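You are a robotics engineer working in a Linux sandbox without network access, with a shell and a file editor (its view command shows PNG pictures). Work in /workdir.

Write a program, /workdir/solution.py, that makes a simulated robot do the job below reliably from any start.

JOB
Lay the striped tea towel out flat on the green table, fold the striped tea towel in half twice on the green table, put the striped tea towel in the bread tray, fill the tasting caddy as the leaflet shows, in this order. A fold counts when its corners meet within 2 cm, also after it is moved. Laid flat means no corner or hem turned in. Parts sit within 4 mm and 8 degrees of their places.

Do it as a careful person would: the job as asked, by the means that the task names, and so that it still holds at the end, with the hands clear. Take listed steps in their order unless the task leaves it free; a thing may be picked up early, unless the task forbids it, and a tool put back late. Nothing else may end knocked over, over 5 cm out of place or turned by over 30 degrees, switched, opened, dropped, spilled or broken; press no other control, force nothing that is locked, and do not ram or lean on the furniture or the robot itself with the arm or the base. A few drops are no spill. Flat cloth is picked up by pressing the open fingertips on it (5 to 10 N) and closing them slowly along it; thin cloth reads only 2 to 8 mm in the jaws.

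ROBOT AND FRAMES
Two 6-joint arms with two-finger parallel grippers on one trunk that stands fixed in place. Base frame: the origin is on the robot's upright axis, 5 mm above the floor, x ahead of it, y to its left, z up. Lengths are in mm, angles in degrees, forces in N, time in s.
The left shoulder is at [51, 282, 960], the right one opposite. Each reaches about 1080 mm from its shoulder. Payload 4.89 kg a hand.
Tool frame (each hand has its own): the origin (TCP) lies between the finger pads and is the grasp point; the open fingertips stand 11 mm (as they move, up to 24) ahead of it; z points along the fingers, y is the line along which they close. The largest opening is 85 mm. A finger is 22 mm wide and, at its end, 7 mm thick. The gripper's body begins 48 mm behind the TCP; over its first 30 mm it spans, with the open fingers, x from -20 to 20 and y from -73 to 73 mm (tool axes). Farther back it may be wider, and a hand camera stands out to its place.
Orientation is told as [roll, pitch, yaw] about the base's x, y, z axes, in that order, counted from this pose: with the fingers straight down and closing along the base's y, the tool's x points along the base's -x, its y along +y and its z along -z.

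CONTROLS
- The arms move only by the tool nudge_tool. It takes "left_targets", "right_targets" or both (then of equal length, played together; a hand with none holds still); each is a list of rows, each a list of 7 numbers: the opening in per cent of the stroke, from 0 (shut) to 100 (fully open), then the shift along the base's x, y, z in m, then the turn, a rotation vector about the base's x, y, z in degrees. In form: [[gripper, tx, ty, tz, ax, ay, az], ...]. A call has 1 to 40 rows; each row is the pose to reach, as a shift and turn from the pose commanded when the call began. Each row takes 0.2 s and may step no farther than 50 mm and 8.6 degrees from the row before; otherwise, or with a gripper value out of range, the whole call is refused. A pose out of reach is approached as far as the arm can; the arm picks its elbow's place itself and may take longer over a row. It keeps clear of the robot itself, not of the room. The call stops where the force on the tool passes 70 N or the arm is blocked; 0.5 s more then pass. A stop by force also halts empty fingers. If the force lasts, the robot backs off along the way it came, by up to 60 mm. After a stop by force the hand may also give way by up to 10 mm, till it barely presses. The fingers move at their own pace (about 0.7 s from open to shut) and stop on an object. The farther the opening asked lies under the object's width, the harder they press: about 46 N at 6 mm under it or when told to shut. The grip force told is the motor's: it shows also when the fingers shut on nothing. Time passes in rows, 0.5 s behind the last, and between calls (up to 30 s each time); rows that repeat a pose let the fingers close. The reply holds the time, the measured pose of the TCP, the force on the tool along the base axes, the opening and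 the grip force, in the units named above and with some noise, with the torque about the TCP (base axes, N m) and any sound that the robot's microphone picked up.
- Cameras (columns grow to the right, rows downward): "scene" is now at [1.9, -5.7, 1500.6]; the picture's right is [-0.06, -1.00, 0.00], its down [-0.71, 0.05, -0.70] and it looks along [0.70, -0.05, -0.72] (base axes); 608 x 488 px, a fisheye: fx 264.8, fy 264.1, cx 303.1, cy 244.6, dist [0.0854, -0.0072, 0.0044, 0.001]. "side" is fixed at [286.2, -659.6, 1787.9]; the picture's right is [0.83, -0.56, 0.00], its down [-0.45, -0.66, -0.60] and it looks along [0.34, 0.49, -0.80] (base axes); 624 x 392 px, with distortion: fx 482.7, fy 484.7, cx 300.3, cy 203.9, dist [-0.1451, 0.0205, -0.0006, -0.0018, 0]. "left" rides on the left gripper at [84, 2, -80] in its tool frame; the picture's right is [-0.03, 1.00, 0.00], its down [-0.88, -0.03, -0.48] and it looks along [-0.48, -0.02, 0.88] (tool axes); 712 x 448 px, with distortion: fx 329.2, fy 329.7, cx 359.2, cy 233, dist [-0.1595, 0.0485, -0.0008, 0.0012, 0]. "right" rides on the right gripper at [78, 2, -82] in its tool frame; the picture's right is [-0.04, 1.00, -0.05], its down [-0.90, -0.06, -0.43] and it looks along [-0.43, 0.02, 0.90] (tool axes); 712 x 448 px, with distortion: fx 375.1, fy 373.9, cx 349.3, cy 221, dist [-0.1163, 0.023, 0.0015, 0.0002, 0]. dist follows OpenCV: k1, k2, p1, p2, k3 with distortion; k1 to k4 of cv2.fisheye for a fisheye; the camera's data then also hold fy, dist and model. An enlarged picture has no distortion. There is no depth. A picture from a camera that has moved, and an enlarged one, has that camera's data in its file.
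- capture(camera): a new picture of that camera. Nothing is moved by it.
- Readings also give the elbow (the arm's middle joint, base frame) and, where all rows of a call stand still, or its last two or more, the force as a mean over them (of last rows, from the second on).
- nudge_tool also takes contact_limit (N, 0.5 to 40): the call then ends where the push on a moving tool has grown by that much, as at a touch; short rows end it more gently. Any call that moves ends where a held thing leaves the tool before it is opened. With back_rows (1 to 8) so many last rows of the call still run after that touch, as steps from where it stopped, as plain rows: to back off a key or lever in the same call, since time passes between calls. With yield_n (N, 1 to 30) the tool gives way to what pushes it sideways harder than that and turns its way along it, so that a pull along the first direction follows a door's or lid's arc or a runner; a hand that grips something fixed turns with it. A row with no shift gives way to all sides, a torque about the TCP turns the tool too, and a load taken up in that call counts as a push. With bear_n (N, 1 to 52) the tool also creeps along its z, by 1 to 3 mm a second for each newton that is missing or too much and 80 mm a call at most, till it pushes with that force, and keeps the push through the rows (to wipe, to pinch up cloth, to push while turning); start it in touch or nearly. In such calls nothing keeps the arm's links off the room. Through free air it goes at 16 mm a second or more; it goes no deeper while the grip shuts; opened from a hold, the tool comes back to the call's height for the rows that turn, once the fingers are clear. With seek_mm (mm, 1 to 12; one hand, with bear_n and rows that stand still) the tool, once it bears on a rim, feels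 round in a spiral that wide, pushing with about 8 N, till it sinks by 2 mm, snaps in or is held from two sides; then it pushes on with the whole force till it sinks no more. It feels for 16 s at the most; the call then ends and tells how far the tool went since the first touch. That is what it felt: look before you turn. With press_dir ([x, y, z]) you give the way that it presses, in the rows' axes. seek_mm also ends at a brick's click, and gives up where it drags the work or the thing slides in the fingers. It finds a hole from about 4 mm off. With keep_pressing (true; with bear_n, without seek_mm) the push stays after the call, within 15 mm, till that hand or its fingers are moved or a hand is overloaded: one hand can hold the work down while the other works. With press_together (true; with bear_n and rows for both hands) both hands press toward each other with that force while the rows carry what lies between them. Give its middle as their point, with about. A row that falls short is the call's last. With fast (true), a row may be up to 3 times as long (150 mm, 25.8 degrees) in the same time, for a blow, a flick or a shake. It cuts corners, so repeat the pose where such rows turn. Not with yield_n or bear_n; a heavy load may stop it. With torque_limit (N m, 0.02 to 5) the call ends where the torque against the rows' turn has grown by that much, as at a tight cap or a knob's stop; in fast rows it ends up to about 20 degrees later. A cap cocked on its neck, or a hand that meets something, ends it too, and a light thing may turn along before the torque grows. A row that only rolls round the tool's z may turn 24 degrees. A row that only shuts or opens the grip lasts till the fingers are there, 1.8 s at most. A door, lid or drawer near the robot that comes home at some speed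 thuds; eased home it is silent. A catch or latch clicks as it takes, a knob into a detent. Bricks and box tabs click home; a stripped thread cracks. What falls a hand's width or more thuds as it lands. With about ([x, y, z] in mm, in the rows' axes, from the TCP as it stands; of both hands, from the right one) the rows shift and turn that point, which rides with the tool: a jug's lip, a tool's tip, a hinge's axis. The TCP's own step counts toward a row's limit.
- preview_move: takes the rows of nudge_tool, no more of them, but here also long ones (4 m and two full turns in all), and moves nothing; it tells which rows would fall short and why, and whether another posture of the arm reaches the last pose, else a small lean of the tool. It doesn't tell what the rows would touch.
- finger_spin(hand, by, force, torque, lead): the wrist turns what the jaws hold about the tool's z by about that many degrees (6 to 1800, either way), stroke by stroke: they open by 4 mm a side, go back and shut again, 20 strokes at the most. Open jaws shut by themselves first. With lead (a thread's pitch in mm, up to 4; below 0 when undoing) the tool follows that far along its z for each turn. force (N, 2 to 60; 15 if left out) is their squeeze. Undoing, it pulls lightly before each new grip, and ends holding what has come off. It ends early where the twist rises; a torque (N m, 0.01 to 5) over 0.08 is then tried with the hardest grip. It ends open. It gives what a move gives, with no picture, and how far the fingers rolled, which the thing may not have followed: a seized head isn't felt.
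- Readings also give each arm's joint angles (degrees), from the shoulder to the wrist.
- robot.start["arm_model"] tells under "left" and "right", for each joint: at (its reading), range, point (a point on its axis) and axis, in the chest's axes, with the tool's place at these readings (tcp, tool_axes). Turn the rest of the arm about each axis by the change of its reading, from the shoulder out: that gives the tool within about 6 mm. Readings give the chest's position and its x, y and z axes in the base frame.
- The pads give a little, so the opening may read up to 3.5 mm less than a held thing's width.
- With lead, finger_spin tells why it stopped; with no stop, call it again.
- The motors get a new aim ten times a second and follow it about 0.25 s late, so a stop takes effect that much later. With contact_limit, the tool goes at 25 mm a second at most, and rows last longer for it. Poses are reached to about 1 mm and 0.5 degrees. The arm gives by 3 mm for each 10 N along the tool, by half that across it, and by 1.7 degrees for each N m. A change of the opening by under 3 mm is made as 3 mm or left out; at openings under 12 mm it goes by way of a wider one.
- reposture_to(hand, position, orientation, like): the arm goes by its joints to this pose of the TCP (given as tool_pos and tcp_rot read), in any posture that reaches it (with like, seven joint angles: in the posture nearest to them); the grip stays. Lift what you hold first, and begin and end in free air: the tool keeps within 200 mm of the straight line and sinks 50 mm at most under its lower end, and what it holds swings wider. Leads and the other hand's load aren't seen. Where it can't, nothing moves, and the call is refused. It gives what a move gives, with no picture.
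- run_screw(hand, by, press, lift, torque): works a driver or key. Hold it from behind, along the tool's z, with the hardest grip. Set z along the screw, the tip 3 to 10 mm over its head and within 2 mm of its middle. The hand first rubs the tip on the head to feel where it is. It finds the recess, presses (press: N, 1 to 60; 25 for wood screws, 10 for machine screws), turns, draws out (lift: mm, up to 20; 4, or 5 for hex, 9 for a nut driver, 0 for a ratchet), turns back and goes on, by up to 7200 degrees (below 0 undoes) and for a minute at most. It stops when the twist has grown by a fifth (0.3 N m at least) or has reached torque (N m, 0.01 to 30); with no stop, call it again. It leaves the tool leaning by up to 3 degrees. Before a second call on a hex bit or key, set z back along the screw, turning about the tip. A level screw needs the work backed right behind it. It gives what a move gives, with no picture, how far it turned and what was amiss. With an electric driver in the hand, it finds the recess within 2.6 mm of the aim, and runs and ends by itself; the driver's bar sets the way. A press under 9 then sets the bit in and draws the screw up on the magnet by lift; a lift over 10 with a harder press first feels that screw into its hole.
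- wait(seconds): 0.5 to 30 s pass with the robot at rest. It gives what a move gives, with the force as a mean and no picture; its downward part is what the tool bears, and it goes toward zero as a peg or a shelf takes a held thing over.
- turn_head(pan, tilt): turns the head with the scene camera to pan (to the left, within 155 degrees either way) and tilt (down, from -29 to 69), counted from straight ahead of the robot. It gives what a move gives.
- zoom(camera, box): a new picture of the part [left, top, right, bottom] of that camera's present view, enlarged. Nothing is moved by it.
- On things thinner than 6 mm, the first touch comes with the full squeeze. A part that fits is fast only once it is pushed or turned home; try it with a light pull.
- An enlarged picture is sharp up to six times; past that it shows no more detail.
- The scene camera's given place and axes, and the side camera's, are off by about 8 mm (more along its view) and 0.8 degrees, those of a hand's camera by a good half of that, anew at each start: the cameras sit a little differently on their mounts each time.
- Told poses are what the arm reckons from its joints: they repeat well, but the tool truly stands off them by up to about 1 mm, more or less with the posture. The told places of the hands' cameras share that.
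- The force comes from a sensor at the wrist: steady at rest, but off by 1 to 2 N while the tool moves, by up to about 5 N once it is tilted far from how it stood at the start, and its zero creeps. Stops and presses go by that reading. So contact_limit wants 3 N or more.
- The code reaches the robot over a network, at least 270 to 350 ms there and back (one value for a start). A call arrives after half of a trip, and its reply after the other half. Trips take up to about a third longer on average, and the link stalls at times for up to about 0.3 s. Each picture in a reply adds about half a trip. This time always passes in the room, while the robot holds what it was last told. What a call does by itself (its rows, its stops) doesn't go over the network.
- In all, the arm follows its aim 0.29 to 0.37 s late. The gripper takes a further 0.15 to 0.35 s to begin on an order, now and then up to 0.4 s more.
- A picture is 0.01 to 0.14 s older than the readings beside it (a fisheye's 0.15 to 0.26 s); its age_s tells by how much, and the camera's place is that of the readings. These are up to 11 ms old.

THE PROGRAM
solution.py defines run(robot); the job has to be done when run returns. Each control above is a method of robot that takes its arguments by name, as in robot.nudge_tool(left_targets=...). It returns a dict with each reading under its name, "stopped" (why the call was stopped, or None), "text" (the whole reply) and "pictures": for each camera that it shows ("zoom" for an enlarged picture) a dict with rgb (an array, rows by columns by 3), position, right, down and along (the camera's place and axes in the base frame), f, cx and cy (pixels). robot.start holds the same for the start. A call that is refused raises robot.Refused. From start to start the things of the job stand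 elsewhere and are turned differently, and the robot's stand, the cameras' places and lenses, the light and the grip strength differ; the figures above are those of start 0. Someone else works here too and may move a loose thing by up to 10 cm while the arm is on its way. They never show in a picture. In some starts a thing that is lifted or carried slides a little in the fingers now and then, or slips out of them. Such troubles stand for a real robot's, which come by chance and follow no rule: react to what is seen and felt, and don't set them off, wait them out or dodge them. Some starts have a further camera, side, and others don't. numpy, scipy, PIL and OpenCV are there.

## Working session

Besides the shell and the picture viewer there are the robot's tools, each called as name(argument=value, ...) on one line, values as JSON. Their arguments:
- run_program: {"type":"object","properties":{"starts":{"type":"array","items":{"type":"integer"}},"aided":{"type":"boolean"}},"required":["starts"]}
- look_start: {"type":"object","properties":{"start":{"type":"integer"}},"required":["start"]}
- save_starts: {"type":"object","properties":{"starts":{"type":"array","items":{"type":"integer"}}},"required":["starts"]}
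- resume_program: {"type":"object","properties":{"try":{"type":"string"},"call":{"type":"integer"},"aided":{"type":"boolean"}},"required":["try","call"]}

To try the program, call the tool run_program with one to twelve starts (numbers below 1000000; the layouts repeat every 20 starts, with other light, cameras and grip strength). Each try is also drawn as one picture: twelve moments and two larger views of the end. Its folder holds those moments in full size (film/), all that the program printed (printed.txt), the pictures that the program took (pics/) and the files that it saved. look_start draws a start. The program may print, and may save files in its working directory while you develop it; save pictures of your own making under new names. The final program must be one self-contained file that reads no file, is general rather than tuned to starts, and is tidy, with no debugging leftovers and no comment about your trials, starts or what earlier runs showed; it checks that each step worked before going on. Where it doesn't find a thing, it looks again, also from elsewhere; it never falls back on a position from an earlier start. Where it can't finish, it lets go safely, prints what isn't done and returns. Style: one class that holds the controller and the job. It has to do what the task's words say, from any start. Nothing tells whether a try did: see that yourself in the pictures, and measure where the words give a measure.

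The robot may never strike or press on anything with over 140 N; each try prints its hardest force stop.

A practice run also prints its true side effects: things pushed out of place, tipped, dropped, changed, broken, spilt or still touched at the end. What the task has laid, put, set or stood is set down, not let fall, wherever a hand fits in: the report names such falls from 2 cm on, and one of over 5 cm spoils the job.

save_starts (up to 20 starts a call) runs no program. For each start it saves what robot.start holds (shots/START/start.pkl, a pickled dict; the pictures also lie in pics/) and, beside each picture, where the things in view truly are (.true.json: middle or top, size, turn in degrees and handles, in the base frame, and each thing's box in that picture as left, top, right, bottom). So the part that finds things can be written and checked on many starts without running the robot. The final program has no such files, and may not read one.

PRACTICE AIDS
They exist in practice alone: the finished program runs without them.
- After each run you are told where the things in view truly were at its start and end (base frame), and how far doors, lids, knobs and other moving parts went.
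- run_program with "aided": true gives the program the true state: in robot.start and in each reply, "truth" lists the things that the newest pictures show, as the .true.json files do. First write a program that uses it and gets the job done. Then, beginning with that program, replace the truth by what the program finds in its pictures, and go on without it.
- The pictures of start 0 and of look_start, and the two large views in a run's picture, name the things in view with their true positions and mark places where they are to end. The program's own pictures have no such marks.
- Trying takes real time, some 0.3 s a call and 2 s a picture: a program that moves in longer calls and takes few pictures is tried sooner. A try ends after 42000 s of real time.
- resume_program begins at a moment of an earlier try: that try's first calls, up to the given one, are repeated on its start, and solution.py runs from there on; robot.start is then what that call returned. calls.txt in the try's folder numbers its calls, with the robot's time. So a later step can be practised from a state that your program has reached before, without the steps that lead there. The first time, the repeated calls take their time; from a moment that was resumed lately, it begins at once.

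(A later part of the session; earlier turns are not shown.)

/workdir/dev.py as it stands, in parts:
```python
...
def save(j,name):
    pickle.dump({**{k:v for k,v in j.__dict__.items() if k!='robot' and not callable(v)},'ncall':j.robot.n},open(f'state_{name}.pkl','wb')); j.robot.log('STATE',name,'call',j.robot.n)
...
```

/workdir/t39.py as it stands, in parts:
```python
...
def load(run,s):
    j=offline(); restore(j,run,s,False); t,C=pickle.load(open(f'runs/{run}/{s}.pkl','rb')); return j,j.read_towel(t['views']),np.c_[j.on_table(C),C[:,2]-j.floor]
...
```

run_program(starts=[101,102,104,106,108,110], aided=true)

```text
start 101: the program ran to its end; ended at 361 s after 130 calls; force stops 1, the hardest at 84 N; side effects: none; picture: runs/079_start101/film.png
truly, at the start (base frame, mm): striped tea towel middle [795.0, 90.0, 754.0], its own corners [[873.0, 68.0, 739.0], [786.0, 148.0, 736.0], [741.0, 138.0, 740.0], [785.0, 108.0, 785.0]], 18% lying open; green table top [870.0, 93.0, 735.0], turned -88.0 degrees; bread tray top [904.0, 388.0, 740.0], turned -111.0 degrees; strawberry jam jar middle [646.0, -91.0, 755.0], turned -153.0 degrees; spoon pot middle [935.0, -60.0, 758.0], turned 148.0 degrees; marmalade jar middle [681.0, -211.0, 755.0], turned 159.0 degrees; spoon pot middle [939.0, -230.0, 758.0], turned 178.0 degrees; blueberry jam jar middle [683.0, -288.0, 755.0], turned -174.0 degrees; spoon pot middle [994.0, -288.0, 758.0], turned 165.0 degrees; plain mini bagel middle [660.0, -405.0, 747.0], turned -115.0 degrees; tasting caddy middle [818.0, -245.0, 745.0], turned -103.0 degrees; cocoa mini bagel middle [780.0, -438.0, 747.0], turned -95.0 degrees; dowel middle [911.0, -429.0, 810.0], turned 169.0 degrees; green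 tea mini bagel middle [657.0, -533.0, 747.0], turned 46.0 degrees; dowel middle [896.0, -478.0, 810.0], turned 169.0 degrees; dowel middle [889.0, -519.0, 810.0], turned 170.0 degrees
truly, at the end (base frame, mm): striped tea towel middle [795.0, 90.0, 754.0], its own corners [[873.0, 68.0, 739.0], [786.0, 148.0, 736.0], [741.0, 138.0, 740.0], [785.0, 108.0, 785.0]], 18% lying open; green table top [870.0, 93.0, 735.0], turned -88.0 degrees; bread tray top [904.0, 388.0, 740.0], turned -111.0 degrees; strawberry jam jar middle [887.0, -388.0, 752.0], turned -91.0 degrees; spoon pot middle [1006.0, -385.0, 758.0], turned 121.0 degrees; marmalade jar middle [681.0, -211.0, 755.0], turned 159.0 degrees; spoon pot middle [824.0, -380.0, 752.0], turned -143.0 degrees; blueberry jam jar middle [746.0, -395.0, 752.0], turned 40.0 degrees; spoon pot middle [994.0, -288.0, 758.0], turned 165.0 degrees; dowel middle [902.0, -515.0, 809.0], turned 161.0 degrees; cocoa mini bagel middle [781.0, -439.0, 747.0], turned -95.0 degrees; dowel middle [907.0, -484.0, 809.0], turned -179.0 degrees; dowel middle [917.0, -435.0, 809.0], turned 169.0 degrees; green tea mini bagel middle [657.0, -533.0, 747.0], turned 46.0 degrees; plain mini bagel middle [785.0, -572.0, 747.0], turned 173.0 degrees; plain mini bagel middle [660.0, -405.0, 747.0], turned -115.0 degrees

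start 102: the program ran to its end; ended at 378 s after 133 calls; force stops 0; side effects: none; picture: runs/079_start102/film.png
truly, at the start (base frame, mm): striped tea towel middle [704.0, -16.0, 761.0], its own corners [[753.0, 19.0, 742.0], [677.0, 84.0, 742.0], [643.0, 11.0, 742.0], [705.0, -3.0, 809.0]], 19% lying open; green table top [873.0, 50.0, 741.0], turned -91.0 degrees; bread tray top [782.0, 296.0, 746.0], turned -103.0 degrees; strawberry jam jar middle [932.0, -339.0, 764.0], turned -142.0 degrees; spoon pot middle [942.0, -197.0, 766.0], turned 162.0 degrees; marmalade jar middle [613.0, -328.0, 764.0], turned 167.0 degrees; spoon pot middle [966.0, -277.0, 766.0], turned -150.0 degrees; blueberry jam jar middle [671.0, -250.0, 764.0], turned 163.0 degrees; spoon pot middle [670.0, -163.0, 766.0], turned -174.0 degrees; plain mini bagel middle [652.0, -421.0, 753.0], turned -91.0 degrees; tasting caddy middle [818.0, -279.0, 753.0], turned -91.0 degrees; cocoa mini bagel middle [767.0, -478.0, 753.0], turned -67.0 degrees; green tea mini bagel middle [635.0, -556.0, 753.0], turned 26.0 degrees; dowel middle [898.0, -483.0, 816.0], turned 175.0 degrees; plain mini bagel middle [735.0, -584.0, 753.0], turned -155.0 degrees; dowel middle [894.0, -528.0, 816.0], turned 175.0 degrees
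truly, at the end (base frame, mm): striped tea towel middle [704.0, -16.0, 761.0], its own corners [[753.0, 19.0, 742.0], [677.0, 84.0, 742.0], [643.0, 11.0, 742.0], [705.0, -3.0, 809.0]], 19% lying open; green table top [873.0, 50.0, 741.0], turned -91.0 degrees; bread tray top [782.0, 296.0, 746.0], turned -103.0 degrees; strawberry jam jar middle [846.0, -438.0, 760.0], turned -110.0 degrees; spoon pot middle [696.0, -472.0, 760.0], turned 92.0 degrees; marmalade jar middle [586.0, -485.0, 760.0], turned 39.0 degrees; spoon pot middle [966.0, -277.0, 766.0], turned -150.0 degrees; blueberry jam jar middle [667.0, -250.0, 764.0], turned 163.0 degrees; spoon pot middle [711.0, -269.0, 760.0], turned -176.0 degrees; plain mini bagel middle [650.0, -417.0, 753.0], turned -94.0 degrees; tasting caddy middle [818.0, -279.0, 753.0], turned -91.0 degrees; cocoa mini bagel middle [767.0, -478.0, 753.0], turned -67.0 degrees; dowel middle [898.0, -483.0, 816.0], turned 175.0 degrees; dowel middle [894.0, -528.0, 816.0], turned 175.0 degrees; green tea mini bagel middle [635.0, -556.0, 753.0], turned 26.0 degrees; dowel middle [890.0, -576.0, 816.0], turned 175.0 degrees

start 104: the program ran to its end; ended at 345 s after 118 calls; force stops 0; side effects: none; picture: runs/079_start104/film.png
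truly, at the start (base frame, mm): striped tea towel middle [722.0, -36.0, 762.0], its own corners [[790.0, -41.0, 754.0], [773.0, 28.0, 741.0], [632.0, -66.0, 741.0], [697.0, -7.0, 751.0]], 16% lying open; green table top [874.0, -18.0, 740.0], turned -95.0 degrees; bread tray top [799.0, 239.0, 745.0], turned -98.0 degrees; strawberry jam jar middle [664.0, -332.0, 764.0], turned 156.0 degrees; spoon pot middle [827.0, -146.0, 766.0], turned -165.0 degrees; marmalade jar middle [901.0, -408.0, 764.0], turned 133.0 degrees; spoon pot middle [664.0, -422.0, 766.0], turned -173.0 degrees; blueberry jam jar middle [925.0, -321.0, 764.0], turned 171.0 degrees; spoon pot middle [705.0, -168.0, 766.0], turned 159.0 degrees; plain mini bagel middle [596.0, -492.0, 752.0], turned -137.0 degrees; tasting caddy middle [796.0, -338.0, 752.0], turned -96.0 degrees; cocoa mini bagel middle [701.0, -536.0, 752.0], turned -83.0 degrees; bread tray middle [799.0, 239.0, 755.0], turned -98.0 degrees; green tea mini bagel middle [610.0, -613.0, 752.0], turned 61.0 degrees; dowel middle [849.0, -569.0, 814.0], turned -150.0 degrees; plain mini bagel middle [708.0, -634.0, 752.0], turned -176.0 degrees
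truly, at the end (base frame, mm): striped tea towel middle [722.0, -36.0, 762.0], its own corners [[790.0, -41.0, 754.0], [773.0, 28.0, 741.0], [632.0, -66.0, 741.0], [697.0, -7.0, 751.0]], 16% lying open; green table top [874.0, -18.0, 740.0], turned -95.0 degrees; bread tray top [799.0, 239.0, 745.0], turned -98.0 degrees; strawberry jam jar middle [888.0, -530.0, 760.0], turned 70.0 degrees; spoon pot middle [867.0, -76.0, 766.0], turned -165.0 degrees; marmalade jar middle [901.0, -408.0, 764.0], turned 133.0 degrees; spoon pot middle [664.0, -422.0, 766.0], turned -173.0 degrees; blueberry jam jar middle [654.0, -499.0, 760.0], turned -134.0 degrees; spoon pot middle [781.0, -478.0, 760.0], turned 23.0 degrees; dowel middle [841.0, -584.0, 813.0], turned -152.0 degrees; dowel middle [869.0, -615.0, 814.0], turned -146.0 degrees; dowel middle [889.0, -651.0, 814.0], turned -146.0 degrees; cocoa mini bagel middle [704.0, -538.0, 752.0], turned -85.0 degrees; plain mini bagel middle [708.0, -634.0, 752.0], turned -176.0 degrees; dowel rest middle [866.0, -612.0, 756.0], turned -55.0 degrees; green tea mini bagel middle [610.0, -613.0, 752.0], turned 61.0 degrees

start 106: the program ran to its end; ended at 363 s after 130 calls; force stops 0; side effects: none; picture: runs/079_start106/film.png
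truly, at the start (base frame, mm): striped tea towel middle [750.0, 72.0, 756.0], its own corners [[868.0, 100.0, 738.0], [740.0, 210.0, 738.0], [691.0, 166.0, 738.0], [790.0, -46.0, 769.0]], 25% lying open; green table top [877.0, 37.0, 737.0], turned -91.0 degrees; bread tray top [743.0, 317.0, 742.0], turned -92.0 degrees; strawberry jam jar middle [649.0, -196.0, 757.0], turned 129.0 degrees; spoon pot middle [911.0, -146.0, 759.0], turned 160.0 degrees; marmalade jar middle [917.0, -308.0, 757.0], turned -177.0 degrees; spoon pot middle [692.0, -153.0, 759.0], turned 175.0 degrees; blueberry jam jar middle [934.0, -251.0, 757.0], turned -136.0 degrees; spoon pot middle [651.0, -343.0, 759.0], turned 157.0 degrees; bread tray middle [743.0, 317.0, 752.0], turned -92.0 degrees; plain mini bagel middle [662.0, -450.0, 749.0], turned -148.0 degrees; tasting caddy middle [814.0, -287.0, 747.0], turned -89.0 degrees; cocoa mini bagel middle [769.0, -478.0, 749.0], turned -100.0 degrees; dowel middle [906.0, -509.0, 816.0], turned 178.0 degrees; plain mini bagel middle [755.0, -560.0, 749.0], turned -163.0 degrees; green tea mini bagel middle [639.0, -570.0, 749.0], turned 22.0 degrees
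truly, at the end (base frame, mm): striped tea towel middle [750.0, 72.0, 756.0], its own corners [[868.0, 100.0, 738.0], [740.0, 210.0, 738.0], [691.0, 166.0, 738.0], [790.0, -46.0, 769.0]], 25% lying open; green table top [877.0, 37.0, 737.0], turned -91.0 degrees; bread tray top [743.0, 317.0, 742.0], turned -92.0 degrees; strawberry jam jar middle [649.0, -196.0, 757.0], turned 129.0 degrees; spoon pot middle [956.0, -425.0, 753.0], turned -172.0 degrees; marmalade jar middle [712.0, -414.0, 757.0], turned 161.0 degrees; spoon pot middle [799.0, -429.0, 754.0], turned 24.0 degrees; blueberry jam jar middle [889.0, -456.0, 754.0], turned -171.0 degrees; spoon pot middle [651.0, -343.0, 759.0], turned 157.0 degrees; dowel middle [907.0, -511.0, 816.0], turned 178.0 degrees; dowel middle [905.0, -562.0, 816.0], turned 178.0 degrees; dowel middle [899.0, -612.0, 816.0], turned 178.0 degrees; dowel rest middle [901.0, -562.0, 754.0], turned -92.0 degrees; cocoa mini bagel middle [769.0, -478.0, 749.0], turned -100.0 degrees; plain mini bagel middle [755.0, -560.0, 749.0], turned -163.0 degrees; bagel stand base middle [828.0, -757.0, 752.0], turned -72.0 degrees

start 108: the program ran to its end; ended at 380 s after 130 calls; force stops 0; side effects: none; picture: runs/079_start108/film.png
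truly, at the start (base frame, mm): striped tea towel middle [746.0, 144.0, 756.0], its own corners [[779.0, 180.0, 735.0], [713.0, 240.0, 735.0], [708.0, 189.0, 735.0], [730.0, 152.0, 801.0]], 19% lying open; green table top [865.0, 150.0, 734.0], turned -84.0 degrees; bread tray top [838.0, 434.0, 739.0], turned -80.0 degrees; strawberry jam jar middle [763.0, -52.0, 757.0], turned -166.0 degrees; spoon pot middle [836.0, -3.0, 760.0], turned 158.0 degrees; marmalade jar middle [692.0, -131.0, 757.0], turned -141.0 degrees; spoon pot middle [991.0, -38.0, 760.0], turned -170.0 degrees; blueberry jam jar middle [670.0, -247.0, 757.0], turned -155.0 degrees; spoon pot middle [977.0, -155.0, 760.0], turned -150.0 degrees; plain mini bagel middle [710.0, -377.0, 746.0], turned -93.0 degrees; bread tray middle [838.0, 434.0, 748.0], turned -80.0 degrees; tasting caddy middle [843.0, -178.0, 746.0], turned -72.0 degrees; cocoa mini bagel middle [799.0, -381.0, 746.0], turned -64.0 degrees; green tea mini bagel middle [701.0, -490.0, 746.0], turned 94.0 degrees; plain mini bagel middle [851.0, -450.0, 746.0], turned -169.0 degrees
truly, at the end (base frame, mm): striped tea towel middle [746.0, 144.0, 756.0], its own corners [[779.0, 180.0, 735.0], [713.0, 240.0, 735.0], [708.0, 189.0, 735.0], [730.0, 152.0, 801.0]], 19% lying open; green table top [865.0, 150.0, 734.0], turned -84.0 degrees; bread tray top [838.0, 434.0, 739.0], turned -80.0 degrees; strawberry jam jar middle [758.0, -345.0, 753.0], turned -136.0 degrees; spoon pot middle [955.0, -307.0, 753.0], turned 24.0 degrees; marmalade jar middle [679.0, -334.0, 753.0], turned -136.0 degrees; spoon pot middle [991.0, -38.0, 760.0], turned -170.0 degrees; blueberry jam jar middle [649.0, -224.0, 757.0], turned -156.0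 degrees; spoon pot middle [887.0, -302.0, 753.0], turned 47.0 degrees; dowel middle [968.0, -404.0, 808.0], turned -150.0 degrees; dowel middle [991.0, -444.0, 808.0], turned -150.0 degrees; dowel middle [1015.0, -484.0, 808.0], turned -150.0 degrees; plain mini bagel middle [851.0, -450.0, 746.0], turned -169.0 degrees; cocoa mini bagel middle [804.0, -389.0, 746.0], turned -65.0 degrees; dowel rest middle [995.0, -442.0, 750.0], turned -60.0 degrees; plain mini bagel middle [717.0, -387.0, 746.0], turned -94.0 degrees

start 110: the program ran to its end; ended at 364 s after 130 calls; force stops 0; side effects: none; picture: runs/079_start110/film.png
truly, at the start (base frame, mm): striped tea towel middle [790.0, -7.0, 759.0], its own corners [[894.0, -24.0, 739.0], [862.0, -93.0, 739.0], [637.0, -25.0, 739.0], [741.0, 52.0, 760.0]], 21% lying open; green table top [874.0, 30.0, 738.0], turned -93.0 degrees; bread tray top [880.0, 292.0, 743.0], turned -99.0 degrees; strawberry jam jar middle [619.0, -113.0, 759.0], turned 172.0 degrees; spoon pot middle [924.0, -352.0, 761.0], turned 155.0 degrees; marmalade jar middle [664.0, -339.0, 759.0], turned 163.0 degrees; spoon pot middle [911.0, -229.0, 761.0], turned -173.0 degrees; blueberry jam jar middle [938.0, -106.0, 759.0], turned -179.0 degrees; spoon pot middle [622.0, -213.0, 761.0], turned -159.0 degrees; bread tray middle [880.0, 292.0, 753.0], turned -99.0 degrees; plain mini bagel middle [662.0, -508.0, 750.0], turned -130.0 degrees; tasting caddy middle [797.0, -301.0, 749.0], turned -80.0 degrees; green tea mini bagel middle [626.0, -587.0, 750.0], turned 96.0 degrees; cocoa mini bagel middle [761.0, -499.0, 750.0], turned -81.0 degrees; dowel middle [867.0, -522.0, 815.0], turned -171.0 degrees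; plain mini bagel middle [748.0, -579.0, 750.0], turned 168.0 degrees
truly, at the end (base frame, mm): striped tea towel middle [790.0, -7.0, 759.0], its own corners [[894.0, -24.0, 739.0], [862.0, -93.0, 739.0], [637.0, -25.0, 739.0], [741.0, 52.0, 760.0]], 21% lying open; green table top [874.0, 30.0, 738.0], turned -93.0 degrees; bread tray top [880.0, 292.0, 743.0], turned -99.0 degrees; strawberry jam jar middle [737.0, -450.0, 755.0], turned 85.0 degrees; spoon pot middle [643.0, -438.0, 755.0], turned 75.0 degrees; marmalade jar middle [664.0, -339.0, 759.0], turned 163.0 degrees; spoon pot middle [900.0, -436.0, 755.0], turned 57.0 degrees; blueberry jam jar middle [837.0, -423.0, 755.0], turned 27.0 degrees; spoon pot middle [622.0, -213.0, 761.0], turned -159.0 degrees; dowel middle [867.0, -522.0, 815.0], turned -171.0 degrees; dowel middle [878.0, -571.0, 815.0], turned -171.0 degrees; dowel middle [881.0, -617.0, 815.0], turned -171.0 degrees; cocoa mini bagel middle [761.0, -499.0, 750.0], turned -81.0 degrees; dowel rest middle [875.0, -574.0, 755.0], turned -81.0 degrees; plain mini bagel middle [748.0, -579.0, 750.0], turned 168.0 degrees; plain mini bagel middle [662.0, -508.0, 750.0], turned -130.0 degrees
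```

```bash
cd /workdir && cat src/n_survey.py
```

```text
    # ------------------------------------------------------------ the table

    def tinted(self, view):
        """Add the table's shade, as this picture renders it, to a view."""
        image, seen = sample(view, at(self.cells[::3, ::3], self.floor))
        seen &= self.top[::3, ::3] & (image.max(axis=-1) > 45)
        return {**view, "table": table_shade(image[seen] if seen.sum() > 20 else view["rgb"])}

    def find_table(self, view):
        """The green top as a mask over the map's cells, and its near edge, from a view of all of it."""
        image, seen = sample(view, at(self.cells, self.floor))
        image = cv2.GaussianBlur(image, (0, 0), 1.5)
        shade = shades(image)
        seen = shrink(seen, 4) & (shade[..., 2] < np.median(shade[seen][:, 2]) + 0.05)
        tint = shade - table_shade(image[seen])
        pieces = blobs(shrink(seen & (np.hypot(tint[..., 1], tint[..., 2]) < 0.065) & (tint[..., 0] > -0.35), 3), 9000)
        if not pieces:
            return False
        box = cv2.boxPoints(cv2.minAreaRect(np.vstack([outline(grow(piece, 3)) for piece in pieces])))
        self.top = cv2.fillConvexPoly(np.zeros(seen.shape, np.uint8), box.astype(np.int32), 1) > 0
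        corners = self.cells[0, 0] + CELL * box
        right, left = sorted(sorted(corners, key=lambda p: p[0])[:2], key=lambda p: p[1])
        self.edge, self.ahead, self.breadth = (left + right) / 2, bearing(left - right) - 90, dist(left, right)
        return self.breadth > 500

    def spot(self, depth, left):
        """The point that lies so far behind the table's near edge and to the left of its middle."""
        return placed([depth, left], self.edge, self.ahead)

    def on_table(self, points):
        """The inverse of spot."""
        return placed(np.asarray(points)[..., :2] - self.edge, 0.0, -self.ahead)

    def cell_of(self, points):
        """Index of the map's cells at some points."""
        index = np.rint((np.asarray(points)[..., :2] - self.cells[0, 0]) / CELL).astype(int)
        index = np.clip(index, 0, np.array(self.top.shape[::-1]) - 1)
        return index[..., 1], index[..., 0]

    def vantage(self, hand, target, yaw, height, back=0.0, off=12.0):
        """A waypoint whose camera, at a height, sees a target so many degrees off the vertical."""
        while True:
            axes = attitude(yaw, -back, yaw)
            camera = at(target - height * np.tan(np.radians(off)) * heading(yaw), self.floor + height)
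            position = camera - axes @ self.arm[hand]["camera"] + 12 * UP
            if self.slack(hand, position, axes) > 8:
                return position, axes, 85.0
            if abs(wrap(yaw - self.outward(hand, target))) < 50 and back > -20:
                back, off = back - 3, off + 2
            else:
                target = target - 10 * heading(self.outward(hand, target))

    def survey(self):
        """Find the table, calibrate the hands' cameras over it and map what stands on it."""
        self.travel({hand: self.rest(hand) for hand in HANDS})
        for pan, tilt in ((0, 42), (8, 36), (-8, 48)):
            self.robot.turn_head(pan=pan, tilt=tilt)
            if self.find_table(self.look("scene", at([(520, 700), (520, -640), (1300, 0)], self.floor))):
                break
        else:
            raise Trouble("the green table was not found")
        side = self.breadth / 2
        tour = [((200, 150, 0, 400, 5), (200, 150 - side, 0, 400, 5)),
                ((270, 60, -90, 380, 5), (270, 100 - side, 90, 360, 0)),
                ((300, 180, -45, 300, -10), (130, 160 - side, 20, 300, 0)),
                ((280, side - 190, 70, 400, 5), (280, 170 - side, -80, 360, 0)),
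                ((370, 170, 0, 340, 8), (390, 160 - side, 0, 320, 8)),
                ((270, side - 180, -90, 400, 8), (270, 260 - side, 80, 360, 5))]
        shots, stances = [], []
        for stop in tour:
            self.travel({hand: self.vantage(hand, self.spot(depth, left), self.ahead + yaw, height, back)
                         for hand, (depth, left, yaw, height, back) in zip(HANDS, stop)}, settle=2)
            shots += [(hand, self.robot.capture(camera=hand)["pictures"][hand]) for hand in HANDS]
            stances += [self.stance()] * 2
        mounts, marks = calibrate(shots, self.floor)
        if len(marks) < 50:
            raise Trouble("the cameras show too little to be calibrated")
        self.mount.update(mounts)
        self.floor = np.percentile(marks[:, 2], 4) - 0.5
        self.map_table([self.tinted(self.unmasked(*shot, stance)) for shot, stance in zip(shots, stances)])

    def bare_cells(self, views, points, height=0.0, margin=0.0):
        """Where any of the views sees the bare table, and where any of them sees at all; glaring white is not table."""
        bare, covered = np.zeros((2, *points.shape[:2]), bool)
        for view in views:
            image, seen = sample(view, at(points, self.floor + height), cv2.GaussianBlur(view["rgb"], (0, 0), 0.7))
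            bare |= seen & is_table(shades(image) - view["table"] + margin) & (image[..., 0] < 246)
            covered |= seen
        return bare, covered

    def map_table(self, views):
        """Fix the table's edges, the leaflet, the tray, the caddy and the parts from calibrated views."""
        over = [view for view in views if self.on_table(view["origin"])[0] > 70]
        bare = blobs(grow(shrink(self.bare_cells(over, self.cells, margin=0.025)[0] & grow(self.top, 32), 3), 3))[0]
        depth, left = self.on_table(self.cells[bare]).T
        strips = np.arange(left.min() + 30, left.max() - 30, 20)
        front = [self.spot(depth[abs(left - s) < 10].min(), s) for s in strips]
        dx, dy, *point = cv2.fitLine(np.float32(front), cv2.DIST_L1, 0, 0.01, 0.001)[:, 0].astype(float)
        self.edge, self.ahead = np.array(point), wrap(bearing([dx, dy]) - 90, 180)
        self.touch_edge(bare)
        depth, left = self.on_table(self.cells[bare]).T
        far, (right_end, left_end) = np.percentile(depth, 99.8), np.percentile(left, [0.2, 99.8])
        self.edge, self.breadth = self.spot(0, (left_end + right_end) / 2), left_end - right_end
        depth, left = np.moveaxis(self.on_table(self.cells), -1, 0)
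        self.top = (depth > 0) & (depth < far) & (abs(left) < self.breadth / 2)
        self.leaflet = self.map_leaflet(self.bare_cells(views, self.cells, margin=0.035)[0], depth > far - 60)
        self.touch_table(bare)
        if not self.note_things(views):
            self.see_things()

    def caddies(self, views, low, high):
        """Where some views show the caddy, leaving out its pictures on the leaflet."""
        return [fit for view in views for fit in find_caddies(view, self.floor, low, high)
                if self.top[self.cell_of(fit[:2])] and not self.leaflet[self.cell_of(fit[:2])]]

    def note_things(self, views):
        """Note where the views show the caddy, the tray and the parts; tell whether all of them are known."""
        low, high = self.cells[self.top].min(axis=0) - 60, self.cells[self.top].max(axis=0) + 60
        caddies = self.caddies(views, low, high)
        trays = [t for t in (find_tray(view, self.floor, low, high) for view in views) if t is not None]
        if not caddies or not trays:
            return False
        if self.caddy is None:
            self.scale = float(np.median([caddy[3] for caddy in caddies]))
        self.caddy = min(caddies, key=lambda c: sum(dist(c[:2], other[:2]) for other in caddies))
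        self.tray = min(trays, key=lambda t: sum(dist(t[0], other[0]) for other in trays))
        self.note_parts(views, low, high)
        return len(self.parts) == len(SOCKETS)

    def see_things(self):
        """Look at both ends of the table, from as many sides as it takes to find all the things again."""
        views, side = [], self.breadth / 2
        for depth, yaw, height in ((260, 85, 400), (230, 0, 400), (370, 60, 360), (130, 30, 360), (280, -80, 360)):
            self.travel({hand: self.vantage(hand, self.spot(depth, SIDE[hand] * (side - 150)),
                                            self.ahead - SIDE[hand] * yaw, height, 8, 10) for hand in HANDS}, settle=2)
            views += [self.look(hand) for hand in HANDS]
            if len(views) > 2 and self.note_things(views):
                break
        if self.caddy is None:
            raise Trouble("the caddy or the tray was not found")
        self.note_fallen(views)

    def things_moved(self, views):
        """Whether the views show bare table where the tray, the caddy or a part is thought to stand."""
        bare = self.bare_cells(views, self.cells)[0]
        return (any(bare[shrink(ground, 3)].mean() > 0.04 for ground in (self.covers(*self.tray), self.under_caddy()))
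                or any(self.is_gone(part, views) for part in self.parts))

    def is_gone(self, part, views):
        """Whether the views show the table where a part's foot and its top should be."""
        return all(self.bare_cells(views, part["place"] + radius * self.scale * ring(24)[None], height)[0].mean() > 0.8
                   for radius, height in ((9, 0.0), (15.5, PART_HEIGHT[part["kind"]] * self.scale)))

    def map_leaflet(self, bare, rear):
        """The height of the leaflet, which leans back from its foot at the rear of the table."""
        core = shrink(~grow(shrink(bare, 2), 2) | ~self.top, 16) & self.top
        core = ndimage.binary_propagation(shrink(core, 4) & rear, mask=core)
        if core.sum() < 800:
            return np.zeros(bare.shape)
        depth, left = self.on_table(self.cells[grow(core, 16) & self.top]).T
        foot = np.float32([(s, depth[abs(left - s) < 5].min()) for s in np.sort(left)[::len(left) // 32][4:-4]])
        dx, dy, x, y = cv2.fitLine(foot, cv2.DIST_L1, 0, 0.01, 0.001)[:, 0]
        depth, left = np.moveaxis(self.on_table(self.cells), -1, 0)
        behind = depth - y - (left - x) * dy / dx
        return np.clip(12 + 2.2 * behind, 0, 320) * (behind > 0) * grow(core, 24)

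    def touch_edge(self, bare):
        """Feel where the table's near edge runs, with shut fingers at a bare place on either side."""
        room = ndimage.distance_transform_edt(bare | (self.on_table(self.cells)[..., 0] < 15))
        axes, ahead, felt = attitude(self.ahead), heading(self.ahead), []
        for hand in HANDS:
            place = max((self.spot(0, SIDE[hand] * left) for left in range(150, 350, 20)),
                        key=lambda place: min(room[self.cell_of(place)], 100 / CELL))
            before, against = (self.fingertips(place + way * ahead, -12, axes, 0.0) for way in (-34, 26))
            self.travel({hand: before}, settle=1)
            touched = not self.move({hand: [against]}, speed=8, contact_limit=4)
            felt.append(self.pose(hand)[0][:2] + 11 * ahead if touched else place)
            self.debug("edge", touched, self.on_table(felt[-1]), self.force(hand))
            self.move({hand: [before]})
            self.retire(hand)
        self.edge, self.ahead = np.mean(felt, axis=0), bearing(felt[0] - felt[1]) - 90

    def touch_table(self, bare):
        """Feel the table's height with shut fingers, at a bare place."""
        room = ndimage.distance_transform_edt(bare & self.top)
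        room[np.linalg.norm(self.cells - self.arm["left"]["base"][:2], axis=-1) > 860] = 0
        place = self.cells[np.unravel_index(room.argmax(), room.shape)]
        self.travel({"left": self.fingertips(place, 12, attitude(), 0.0), "right": self.rest("right")}, settle=2)
        idle = self.force("left")[2]
        if not self.move({"left": [self.fingertips(place, -10, attitude(), 0.0)]}, speed=8, contact_limit=4):
            self.floor = self.pose("left")[0][2] - tip_reach(0) + 0.05 * (self.force("left")[2] - idle)
        self.travel({"left": self.rest("left")})

    def sightings(self, views, low, high):
        """The parts that some views show standing on the green table or in the caddy, the clearest first."""
        groups, feet = [], SOCKET_FLOOR * self.scale * self.under_caddy()
        for view in views:
            for kind, place, clarity in find_parts(view, self.floor, low, high, self.scale):
                if self.top[self.cell_of(place)] and not self.leaflet[self.cell_of(place)]:
                    sight = view["origin"] - at(place, self.floor + PART_HEIGHT[kind] * self.scale)
                    place = place + feet[self.cell_of(place)] * sight[:2] / sight[2]
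                    group = next((g for g in groups if g[0][0] == kind and dist(g[0][1], place) < 8), None)
                    if group is None:
                        groups.append([(kind, place, clarity)])
                    else:
                        group.append((kind, place, clarity))
        parts = []
        for group in sorted(groups, key=lambda g: -sum(clarity ** 6 for _, _, clarity in g)):
            place = np.median([place for _, place, _ in group], axis=0)
            if max(clarity for _, _, clarity in group) > 0.8 and all(dist(place, p["place"]) > 33 for p in parts):
                parts.append({"kind": group[0][0], "place": place, "foot": feet[self.cell_of(place)], "fallen": False})
        return parts

    def note_parts(self, views, low, high):
        """Bring the list of parts up to date with what the views show."""
        kept = [part for part in self.parts if not self.is_gone(part, views)]
        parts = [part for part in kept if part["fallen"]]
        for part in self.sightings(views, low, high) + kept:
            if all(dist(part["place"], other["place"]) > 30 for other in parts):
                parts.append(part)
        self.parts = [part for kind, count in PART_COUNT.items() for part in [p for p in parts if p["kind"] == kind][:count]]

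    def covers(self, middle, angle, length, width):
        """The map's cells under a rectangle."""
        return np.all(abs(placed(self.cells - middle, 0.0, -angle)) < [length / 2, width / 2], axis=-1)

    def relief(self, parts, tray=True):
        """Heights of what stands on the table; the neighbouring tables count as full."""
        depth, left = np.moveaxis(self.on_table(self.cells), -1, 0)
        beside = abs(left) - self.breadth / 2
        heights = np.maximum(self.leaflet, (beside > 15) * np.where(depth > 190, 170.0, 33.0 * (depth > 0)))
        if tray:
            heights[self.covers(*self.tray)] = TRAY_HEIGHT + 4
            heights[shrink(self.covers(*self.tray), 13 / CELL)] = TRAY_FLOOR
        heights[self.under_caddy()] = 25
        for part in parts:
            heights[np.linalg.norm(self.cells - part["place"], axis=-1) < 18.5 * self.scale] = 54 + part["foot"]
        return heights

    def room_map(self, heights):
        """For each of the LEVELS, the distance from each cell to anything that reaches above that level."""
        return np.array([CELL * cv2.distanceTransform((heights <= level).astype(np.uint8), cv2.DIST_L2, 5)
                         .clip(0, 400) for level in LEVELS])

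    def clearance(self, room, balls):
        """The least sideways distance from some balls to what stands around them."""
        bottom = balls[:, 2] - 0.75 * balls[:, 3] - self.floor
        level = np.clip(np.searchsorted(LEVELS, bottom) - 1, 0, len(LEVELS) - 1)
        return float((room[(level, *self.cell_of(balls))] - balls[:, 3]).min())

    def under_caddy(self):
        return self.covers(self.caddy[:2], self.caddy[2], 177 * self.scale, 130 * self.scale)
```

```bash
cd /workdir && cat src/a_head.py && cat t44.py rp.py
```

```text
"""Lay a tea towel flat, fold it twice, put it in the bread tray and fill the tasting caddy.

Lengths are in mm and angles in degrees, in the base frame, unless a name says otherwise.
"""
import functools
import itertools

import cv2
import numpy as np
from scipy import ndimage, optimize
from scipy.spatial.transform import Rotation

STEPS = ("lay the towel flat", "fold it twice", "put it in the bread tray", "fill the tasting caddy")
HANDS = ("left", "right")
SIDE = {"left": 1.0, "right": -1.0}
OTHER = {"left": "right", "right": "left"}
UP = np.array([0.0, 0.0, 1.0])
FINGERS_DOWN = np.diag([-1.0, 1.0, -1.0])
CELL = 2.5
LEVELS = np.array([6.0, 26.0, 36.0, 56.0, 90.0, 130.0, 175.0, 240.0, 330.0])


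class Trouble(Exception):
    """A step of the job could not be done."""


# ---------------------------------------------------------------- geometry

def unit(v):
    v = np.asarray(v, float)
    return v / max(np.linalg.norm(v), 1e-9)


def dist(a, b):
    return float(np.linalg.norm(np.asarray(a, float) - b))


def heading(angle):
    return np.array([np.cos(np.radians(angle)), np.sin(np.radians(angle))])


def bearing(v):
    return float(np.degrees(np.arctan2(v[1], v[0])))


def across(v):
    return np.array([-v[1], v[0]])


def wrap(angle, period=360.0):
    return (angle + period / 2) % period - period / 2


def at(xy, z):
    """Points of the plane, put at a height."""
    xy = np.asarray(xy, float)[..., :2]
    return np.concatenate([xy, np.broadcast_to(z, xy.shape[:-1])[..., None]], axis=-1)


def turn(rotvec):
    return Rotation.from_rotvec(rotvec, degrees=True).as_matrix()


def turn_between(a, b):
    return Rotation.from_matrix(b @ a.T).as_rotvec(degrees=True)


def attitude(yaw=0.0, lean=0.0, toward=0.0):
    """Tool axes: fingers down and turned by yaw, then leant so that they point toward a bearing."""
    return turn(-lean * at(across(heading(toward)), 0.0)) @ turn(yaw * UP) @ FINGERS_DOWN


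def raised(hold, height):
    """A hold (see TeaTable.hold) that is so much higher."""
    return hold + height * np.eye(6)[2]


def tip_reach(opening):
    """How far the fingertips stand ahead of the TCP."""
    return float(np.interp(opening, [0, 35, 55, 70, 85], [24.0, 23.5, 20.5, 16.5, 11.0]))


@functools.lru_cache(64)
def finger_balls(opening):
    """Both fingers as balls (x, y, z, radius) in the tool frame."""
    half, tip = opening / 2, tip_reach(opening)
    shape = [(6, half + 4, tip - 5, 5.5), (5, half + 6, tip - 18, 7), (4, half + 9, tip - 32, 10),
             (0, half + 18, tip - 50, 18), (0, 38 + 0.18 * opening, -60, 22)]
    return np.unique([(a * x, b * y, z, r) for x, y, z, r in shape for a in (1, -1) for b in (1, -1)], axis=0)


# ---------------------------------------------------------------- cameras

def project(view, points):
    """Pixels of base-frame points; points that the lens cannot see land far outside the picture."""
    q = (np.asarray(points, float) - view["origin"]) @ view["axes"].T
    depth = np.maximum(q[..., 2], 1e-6)
    x, y = q[..., 0] / depth, q[..., 1] / depth
    r2 = np.minimum(x * x + y * y, 1e4)
    k = view["dist"]
    if view["fisheye"]:
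        r = np.sqrt(r2) + 1e-12
        t = np.arctan(r)
        gain = t * np.polyval([k[3], k[2], k[1], k[0], 1.0], t * t) / r
        u, v = x * gain, y * gain
    else:
        gain = np.polyval([k[4], k[1], k[0], 1.0], r2)
        u = x * gain + 2 * k[2] * x * y + k[3] * (r2 + 2 * x * x)
        v = y * gain + k[2] * (r2 + 2 * y * y) + 2 * k[3] * x * y
    pixels = np.stack([u, v], axis=-1) * view["focal"] + view["centre"]
    return np.where((r2 > (30.0 if view["fisheye"] else 3.0))[..., None], -1e4, pixels)


def rays(view, pixels):
    """Unit directions, in the base frame, of pixels."""
    pixels = np.asarray(pixels, float).reshape(-1, 1, 2)
    lens = np.diag([*view["focal"], 1.0])
    lens[:2, 2] = view["centre"]
    if view["fisheye"]:
        flat = cv2.fisheye.undistortPoints(pixels, lens, view["dist"])
    else:
        flat = cv2.undistortPointsIter(pixels, lens, view["dist"], None, None, (cv2.TERM_CRITERIA_COUNT, 30, 0))
    directions = at(flat[:, 0], 1.0) @ view["axes"]
    return directions / np.linalg.norm(directions, axis=1, keepdims=True)


def make_view(picture, error=np.zeros(6)):
    """A picture with its camera model; error is the mount's shift and turn in the camera's axes."""
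    axes = np.array([picture["right"], picture["down"], picture["along"]], float)
    return {"rgb": np.asarray(picture["rgb"], np.uint8),
            "origin": np.asarray(picture["position"], float) + error[:3] @ axes,
            "axes": turn(error[3:]) @ axes,
            "focal": np.array([picture["f"], picture.get("fy", picture["f"])], float),
            "centre": np.array([picture["cx"], picture["cy"]], float),
            "dist": np.asarray(picture.get("dist", np.zeros(5)), float),
            "fisheye": picture.get("model") == "fisheye"}


def sample(view, points, image=None):
    """What the picture shows at a 2-D array of base-frame points, and which of them it covers."""
    image = view["rgb"] if image is None else image
    pixels = project(view, points).astype(np.float32)
    seen = np.all((pixels >= 0) & (pixels <= np.array(image.shape[1::-1]) - 1), axis=-1)
    if "hidden" in view:
        seen &= cv2.remap(view["hidden"], pixels, None, cv2.INTER_NEAREST) == 0
    return cv2.remap(image, pixels, None, cv2.INTER_LINEAR), seen


def grid(low, high, step=1.0):
    """Plane points of a map whose columns run along x and whose rows run along y."""
    return np.stack(np.meshgrid(np.arange(low[0], high[0], step), np.arange(low[1], high[1], step)), axis=-1)


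def ball_gap(a, b):
    """The least distance between two sets of balls (x, y, z, radius)."""
    return float((np.linalg.norm(a[:, None, :3] - b[:, :3], axis=-1) - a[:, None, 3] - b[:, 3]).min())
from dj import *
from t41 import KIND
import core
for d in sorted(glob.glob('runs/060*')):
    F=pickle.load(open(d+'/fallen.pkl','rb')); j=offline(J); restore(j,d[5:],'end',False)
    T=[t for t in [r for n,k,r in replies(d) if r.get('truth') and len([t for t in r['truth'] if t['name'][:5] in KIND])>=5][-1]['truth'] if t['name'][:5] in KIND]
    free=j.top&~grow(j.leaflet>0,6)&~j.covers(*j.tray)
    for t in T:
        k=KIND[t['name'][:5]]; others=[np.array(o['centre'][:2]) for o in T if o is not t]
        fr=free&np.all([np.linalg.norm(j.cells-o,axis=-1)>28 for o in others],axis=0)
        print(d[-2:],k,t['centre'],'rise',90-t['tilt'])
        for V in [F['views']]+[V for u,V in F['fine'] if dist(u['centre'],t['centre'])<60][:1]:
            p=find_pose(V,k,j.cells,fr,others,j.floor,j.scale)
            if p is None or dist(p[:3],t['centre'])>5 or abs(p[4]-90+t['tilt'])>15: print('   BAD')
            if k=='pot' and p is not None: print('    hollow',[round(float(hollowness(V,p[:3],s*part_axis(p),j.scale)),2) for s in (1,-1)])
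"""offline replay of a run's survey from its pictures"""
from dj import *
class Replay:
    class Refused(Exception): pass
    truth=None; n=0
    def __init__(s,run):
        s.no=int(run.split('start')[1]); s.run=run
        f=f'/workdir/shots/{s.no}/start.pkl'
        s.start=pickle.load(open(f,'rb'))
        s.files=pics('/workdir/runs/'+run); s.k=0; s.t0=time.time()
        T=[t for f in glob.glob(f'/workdir/shots/{s.no}/pics/*.true.json') for t in json.load(open(f))['things']]
        s.things=T; s.table=([t for t in T if t['name']=='green table']+[{'top':[0,0,t['top'][2]-5]} for t in T if t['name']=='bread tray' and 'top' in t])[0]
    def log(s,*a): pass
    def turn_head(s,**k): return {}
    def seek(s,n): s.k=[int(os.path.basename(f).split('_')[0]) for f in s.files].index(n)
    def capture(s,camera):
        f=s.files[s.k]; s.k+=1; assert camera in f,(camera,f); return {'pictures':{camera:pic(f)}}
    def zoom(s,**k): return s.capture('zoom')
    def nudge_tool(s,**kw):
        j=s.j; out={'stopped':None,'text':''}
        for h in HANDS:
            if h+'_targets' in kw:
                r=np.array(kw[h+'_targets'][-1]); out[h+'_tool_pos']=j.aim[h][0]+r[1:4]*1000
                out[h+'_tcp_rot']=Rotation.from_matrix(turn(r[4:])@j.aim[h][1]@FINGERS_DOWN).as_euler('xyz',degrees=True); out[h+'_finger_gap']=r[0]*.85
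        return out
class P(TeaTable):
    def touch_edge(s,bare):
        t=s.robot.table
        if 'yaw' in t: s.ahead=wrap(t['yaw']+90,180); s.edge=np.array(t['top'][:2])-300*heading(s.ahead)
    def touch_table(s,bare): s.seen_floor=s.floor; s.floor=s.robot.table['top'][2]
    def view(s,n):
        s.robot.seek(n); f=s.robot.files[s.robot.k]; h='left' if 'left' in os.path.basename(f) else 'right'; p=pic(f)
        st=s.robot.start; c=st['pictures'][h]; R0=Rotation.from_euler('xyz',st[h+'_tcp_rot'],degrees=True).as_matrix()@FINGERS_DOWN
        A=lambda c:np.array([c['right'],c['down'],c['along']]).T
        R=A(p)@A(c).T@R0; pos=np.array(p['position'])-R@R0.T@(np.array(c['position'])-st[h+'_tool_pos'])
        stance={h:(pos,R,85.),OTHER[h]:s.rest(OTHER[h])}
        return s.tinted(s.unmasked(h,p,stance))
def replay(run,cls=P):
    r=Replay(run); j=cls(r); r.j=j; return j
def surveyed(run,fresh=False):
    j=replay(run); f=f'/workdir/runs/{run}/survey.pkl'
    if fresh or not os.path.exists(f):
        keep={}
        j.map_table=lambda v:(keep.update(views=v,pre={k:x for k,x in j.__dict__.items() if k!='robot' and not callable(x)}))
        j.survey(); del j.map_table; pickle.dump(keep,open(f,'wb'))
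    d=pickle.load(open(f,'rb')); j.__dict__.update(d['pre']); return j,d['views']
```

```bash
cd /workdir && cp final_074.py solution.py && cat > t66.py <<'E'
from dj import *
ims=[]
for d in sorted(glob.glob('runs/079*')):
    F=pickle.load(open(d+'/fallen.pkl','rb'))
    print(d,len(F['views']),[(t['name'],t['centre'],t['tilt']) for t,V in F['fine']])
    ims.append(np.hstack([cv2.resize(v['rgb'],(475,299)) for v in F['border']]))
Image.fromarray(np.vstack(ims)).save('v/a.png')
E
sed -i '1a from PIL import Image' t66.py; python3 t66.py
```

```text
runs/079_start101 10 [('strawberry jam jar', [887.0, -388.0, 752.0], 90), ('spoon pot', [1006.0, -385.0, 758.0], 0), ('spoon pot', [824.0, -380.0, 752.0], 90), ('blueberry jam jar', [746.0, -395.0, 752.0], 90)]
runs/079_start102 10 [('strawberry jam jar', [846.0, -438.0, 760.0], 90), ('spoon pot', [696.0, -472.0, 760.0], 90), ('marmalade jar', [586.0, -485.0, 760.0], 90), ('spoon pot', [711.0, -269.0, 760.0], 91)]
runs/079_start104 10 [('strawberry jam jar', [888.0, -530.0, 760.0], 90), ('blueberry jam jar', [654.0, -499.0, 760.0], 90), ('spoon pot', [781.0, -478.0, 760.0], 90)]
runs/079_start106 10 [('spoon pot', [956.0, -425.0, 753.0], 90), ('marmalade jar', [712.0, -414.0, 757.0], 0), ('spoon pot', [799.0, -429.0, 754.0], 90), ('blueberry jam jar', [889.0, -456.0, 754.0], 90)]
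runs/079_start108 10 [('strawberry jam jar', [758.0, -345.0, 753.0], 90), ('spoon pot', [955.0, -307.0, 753.0], 90), ('marmalade jar', [679.0, -334.0, 753.0], 90), ('spoon pot', [887.0, -302.0, 753.0], 90)]
runs/079_start110 10 [('strawberry jam jar', [737.0, -450.0, 755.0], 90), ('spoon pot', [643.0, -438.0, 755.0], 90), ('spoon pot', [900.0, -436.0, 755.0], 90), ('blueberry jam jar', [837.0, -423.0, 755.0], 90)]
```

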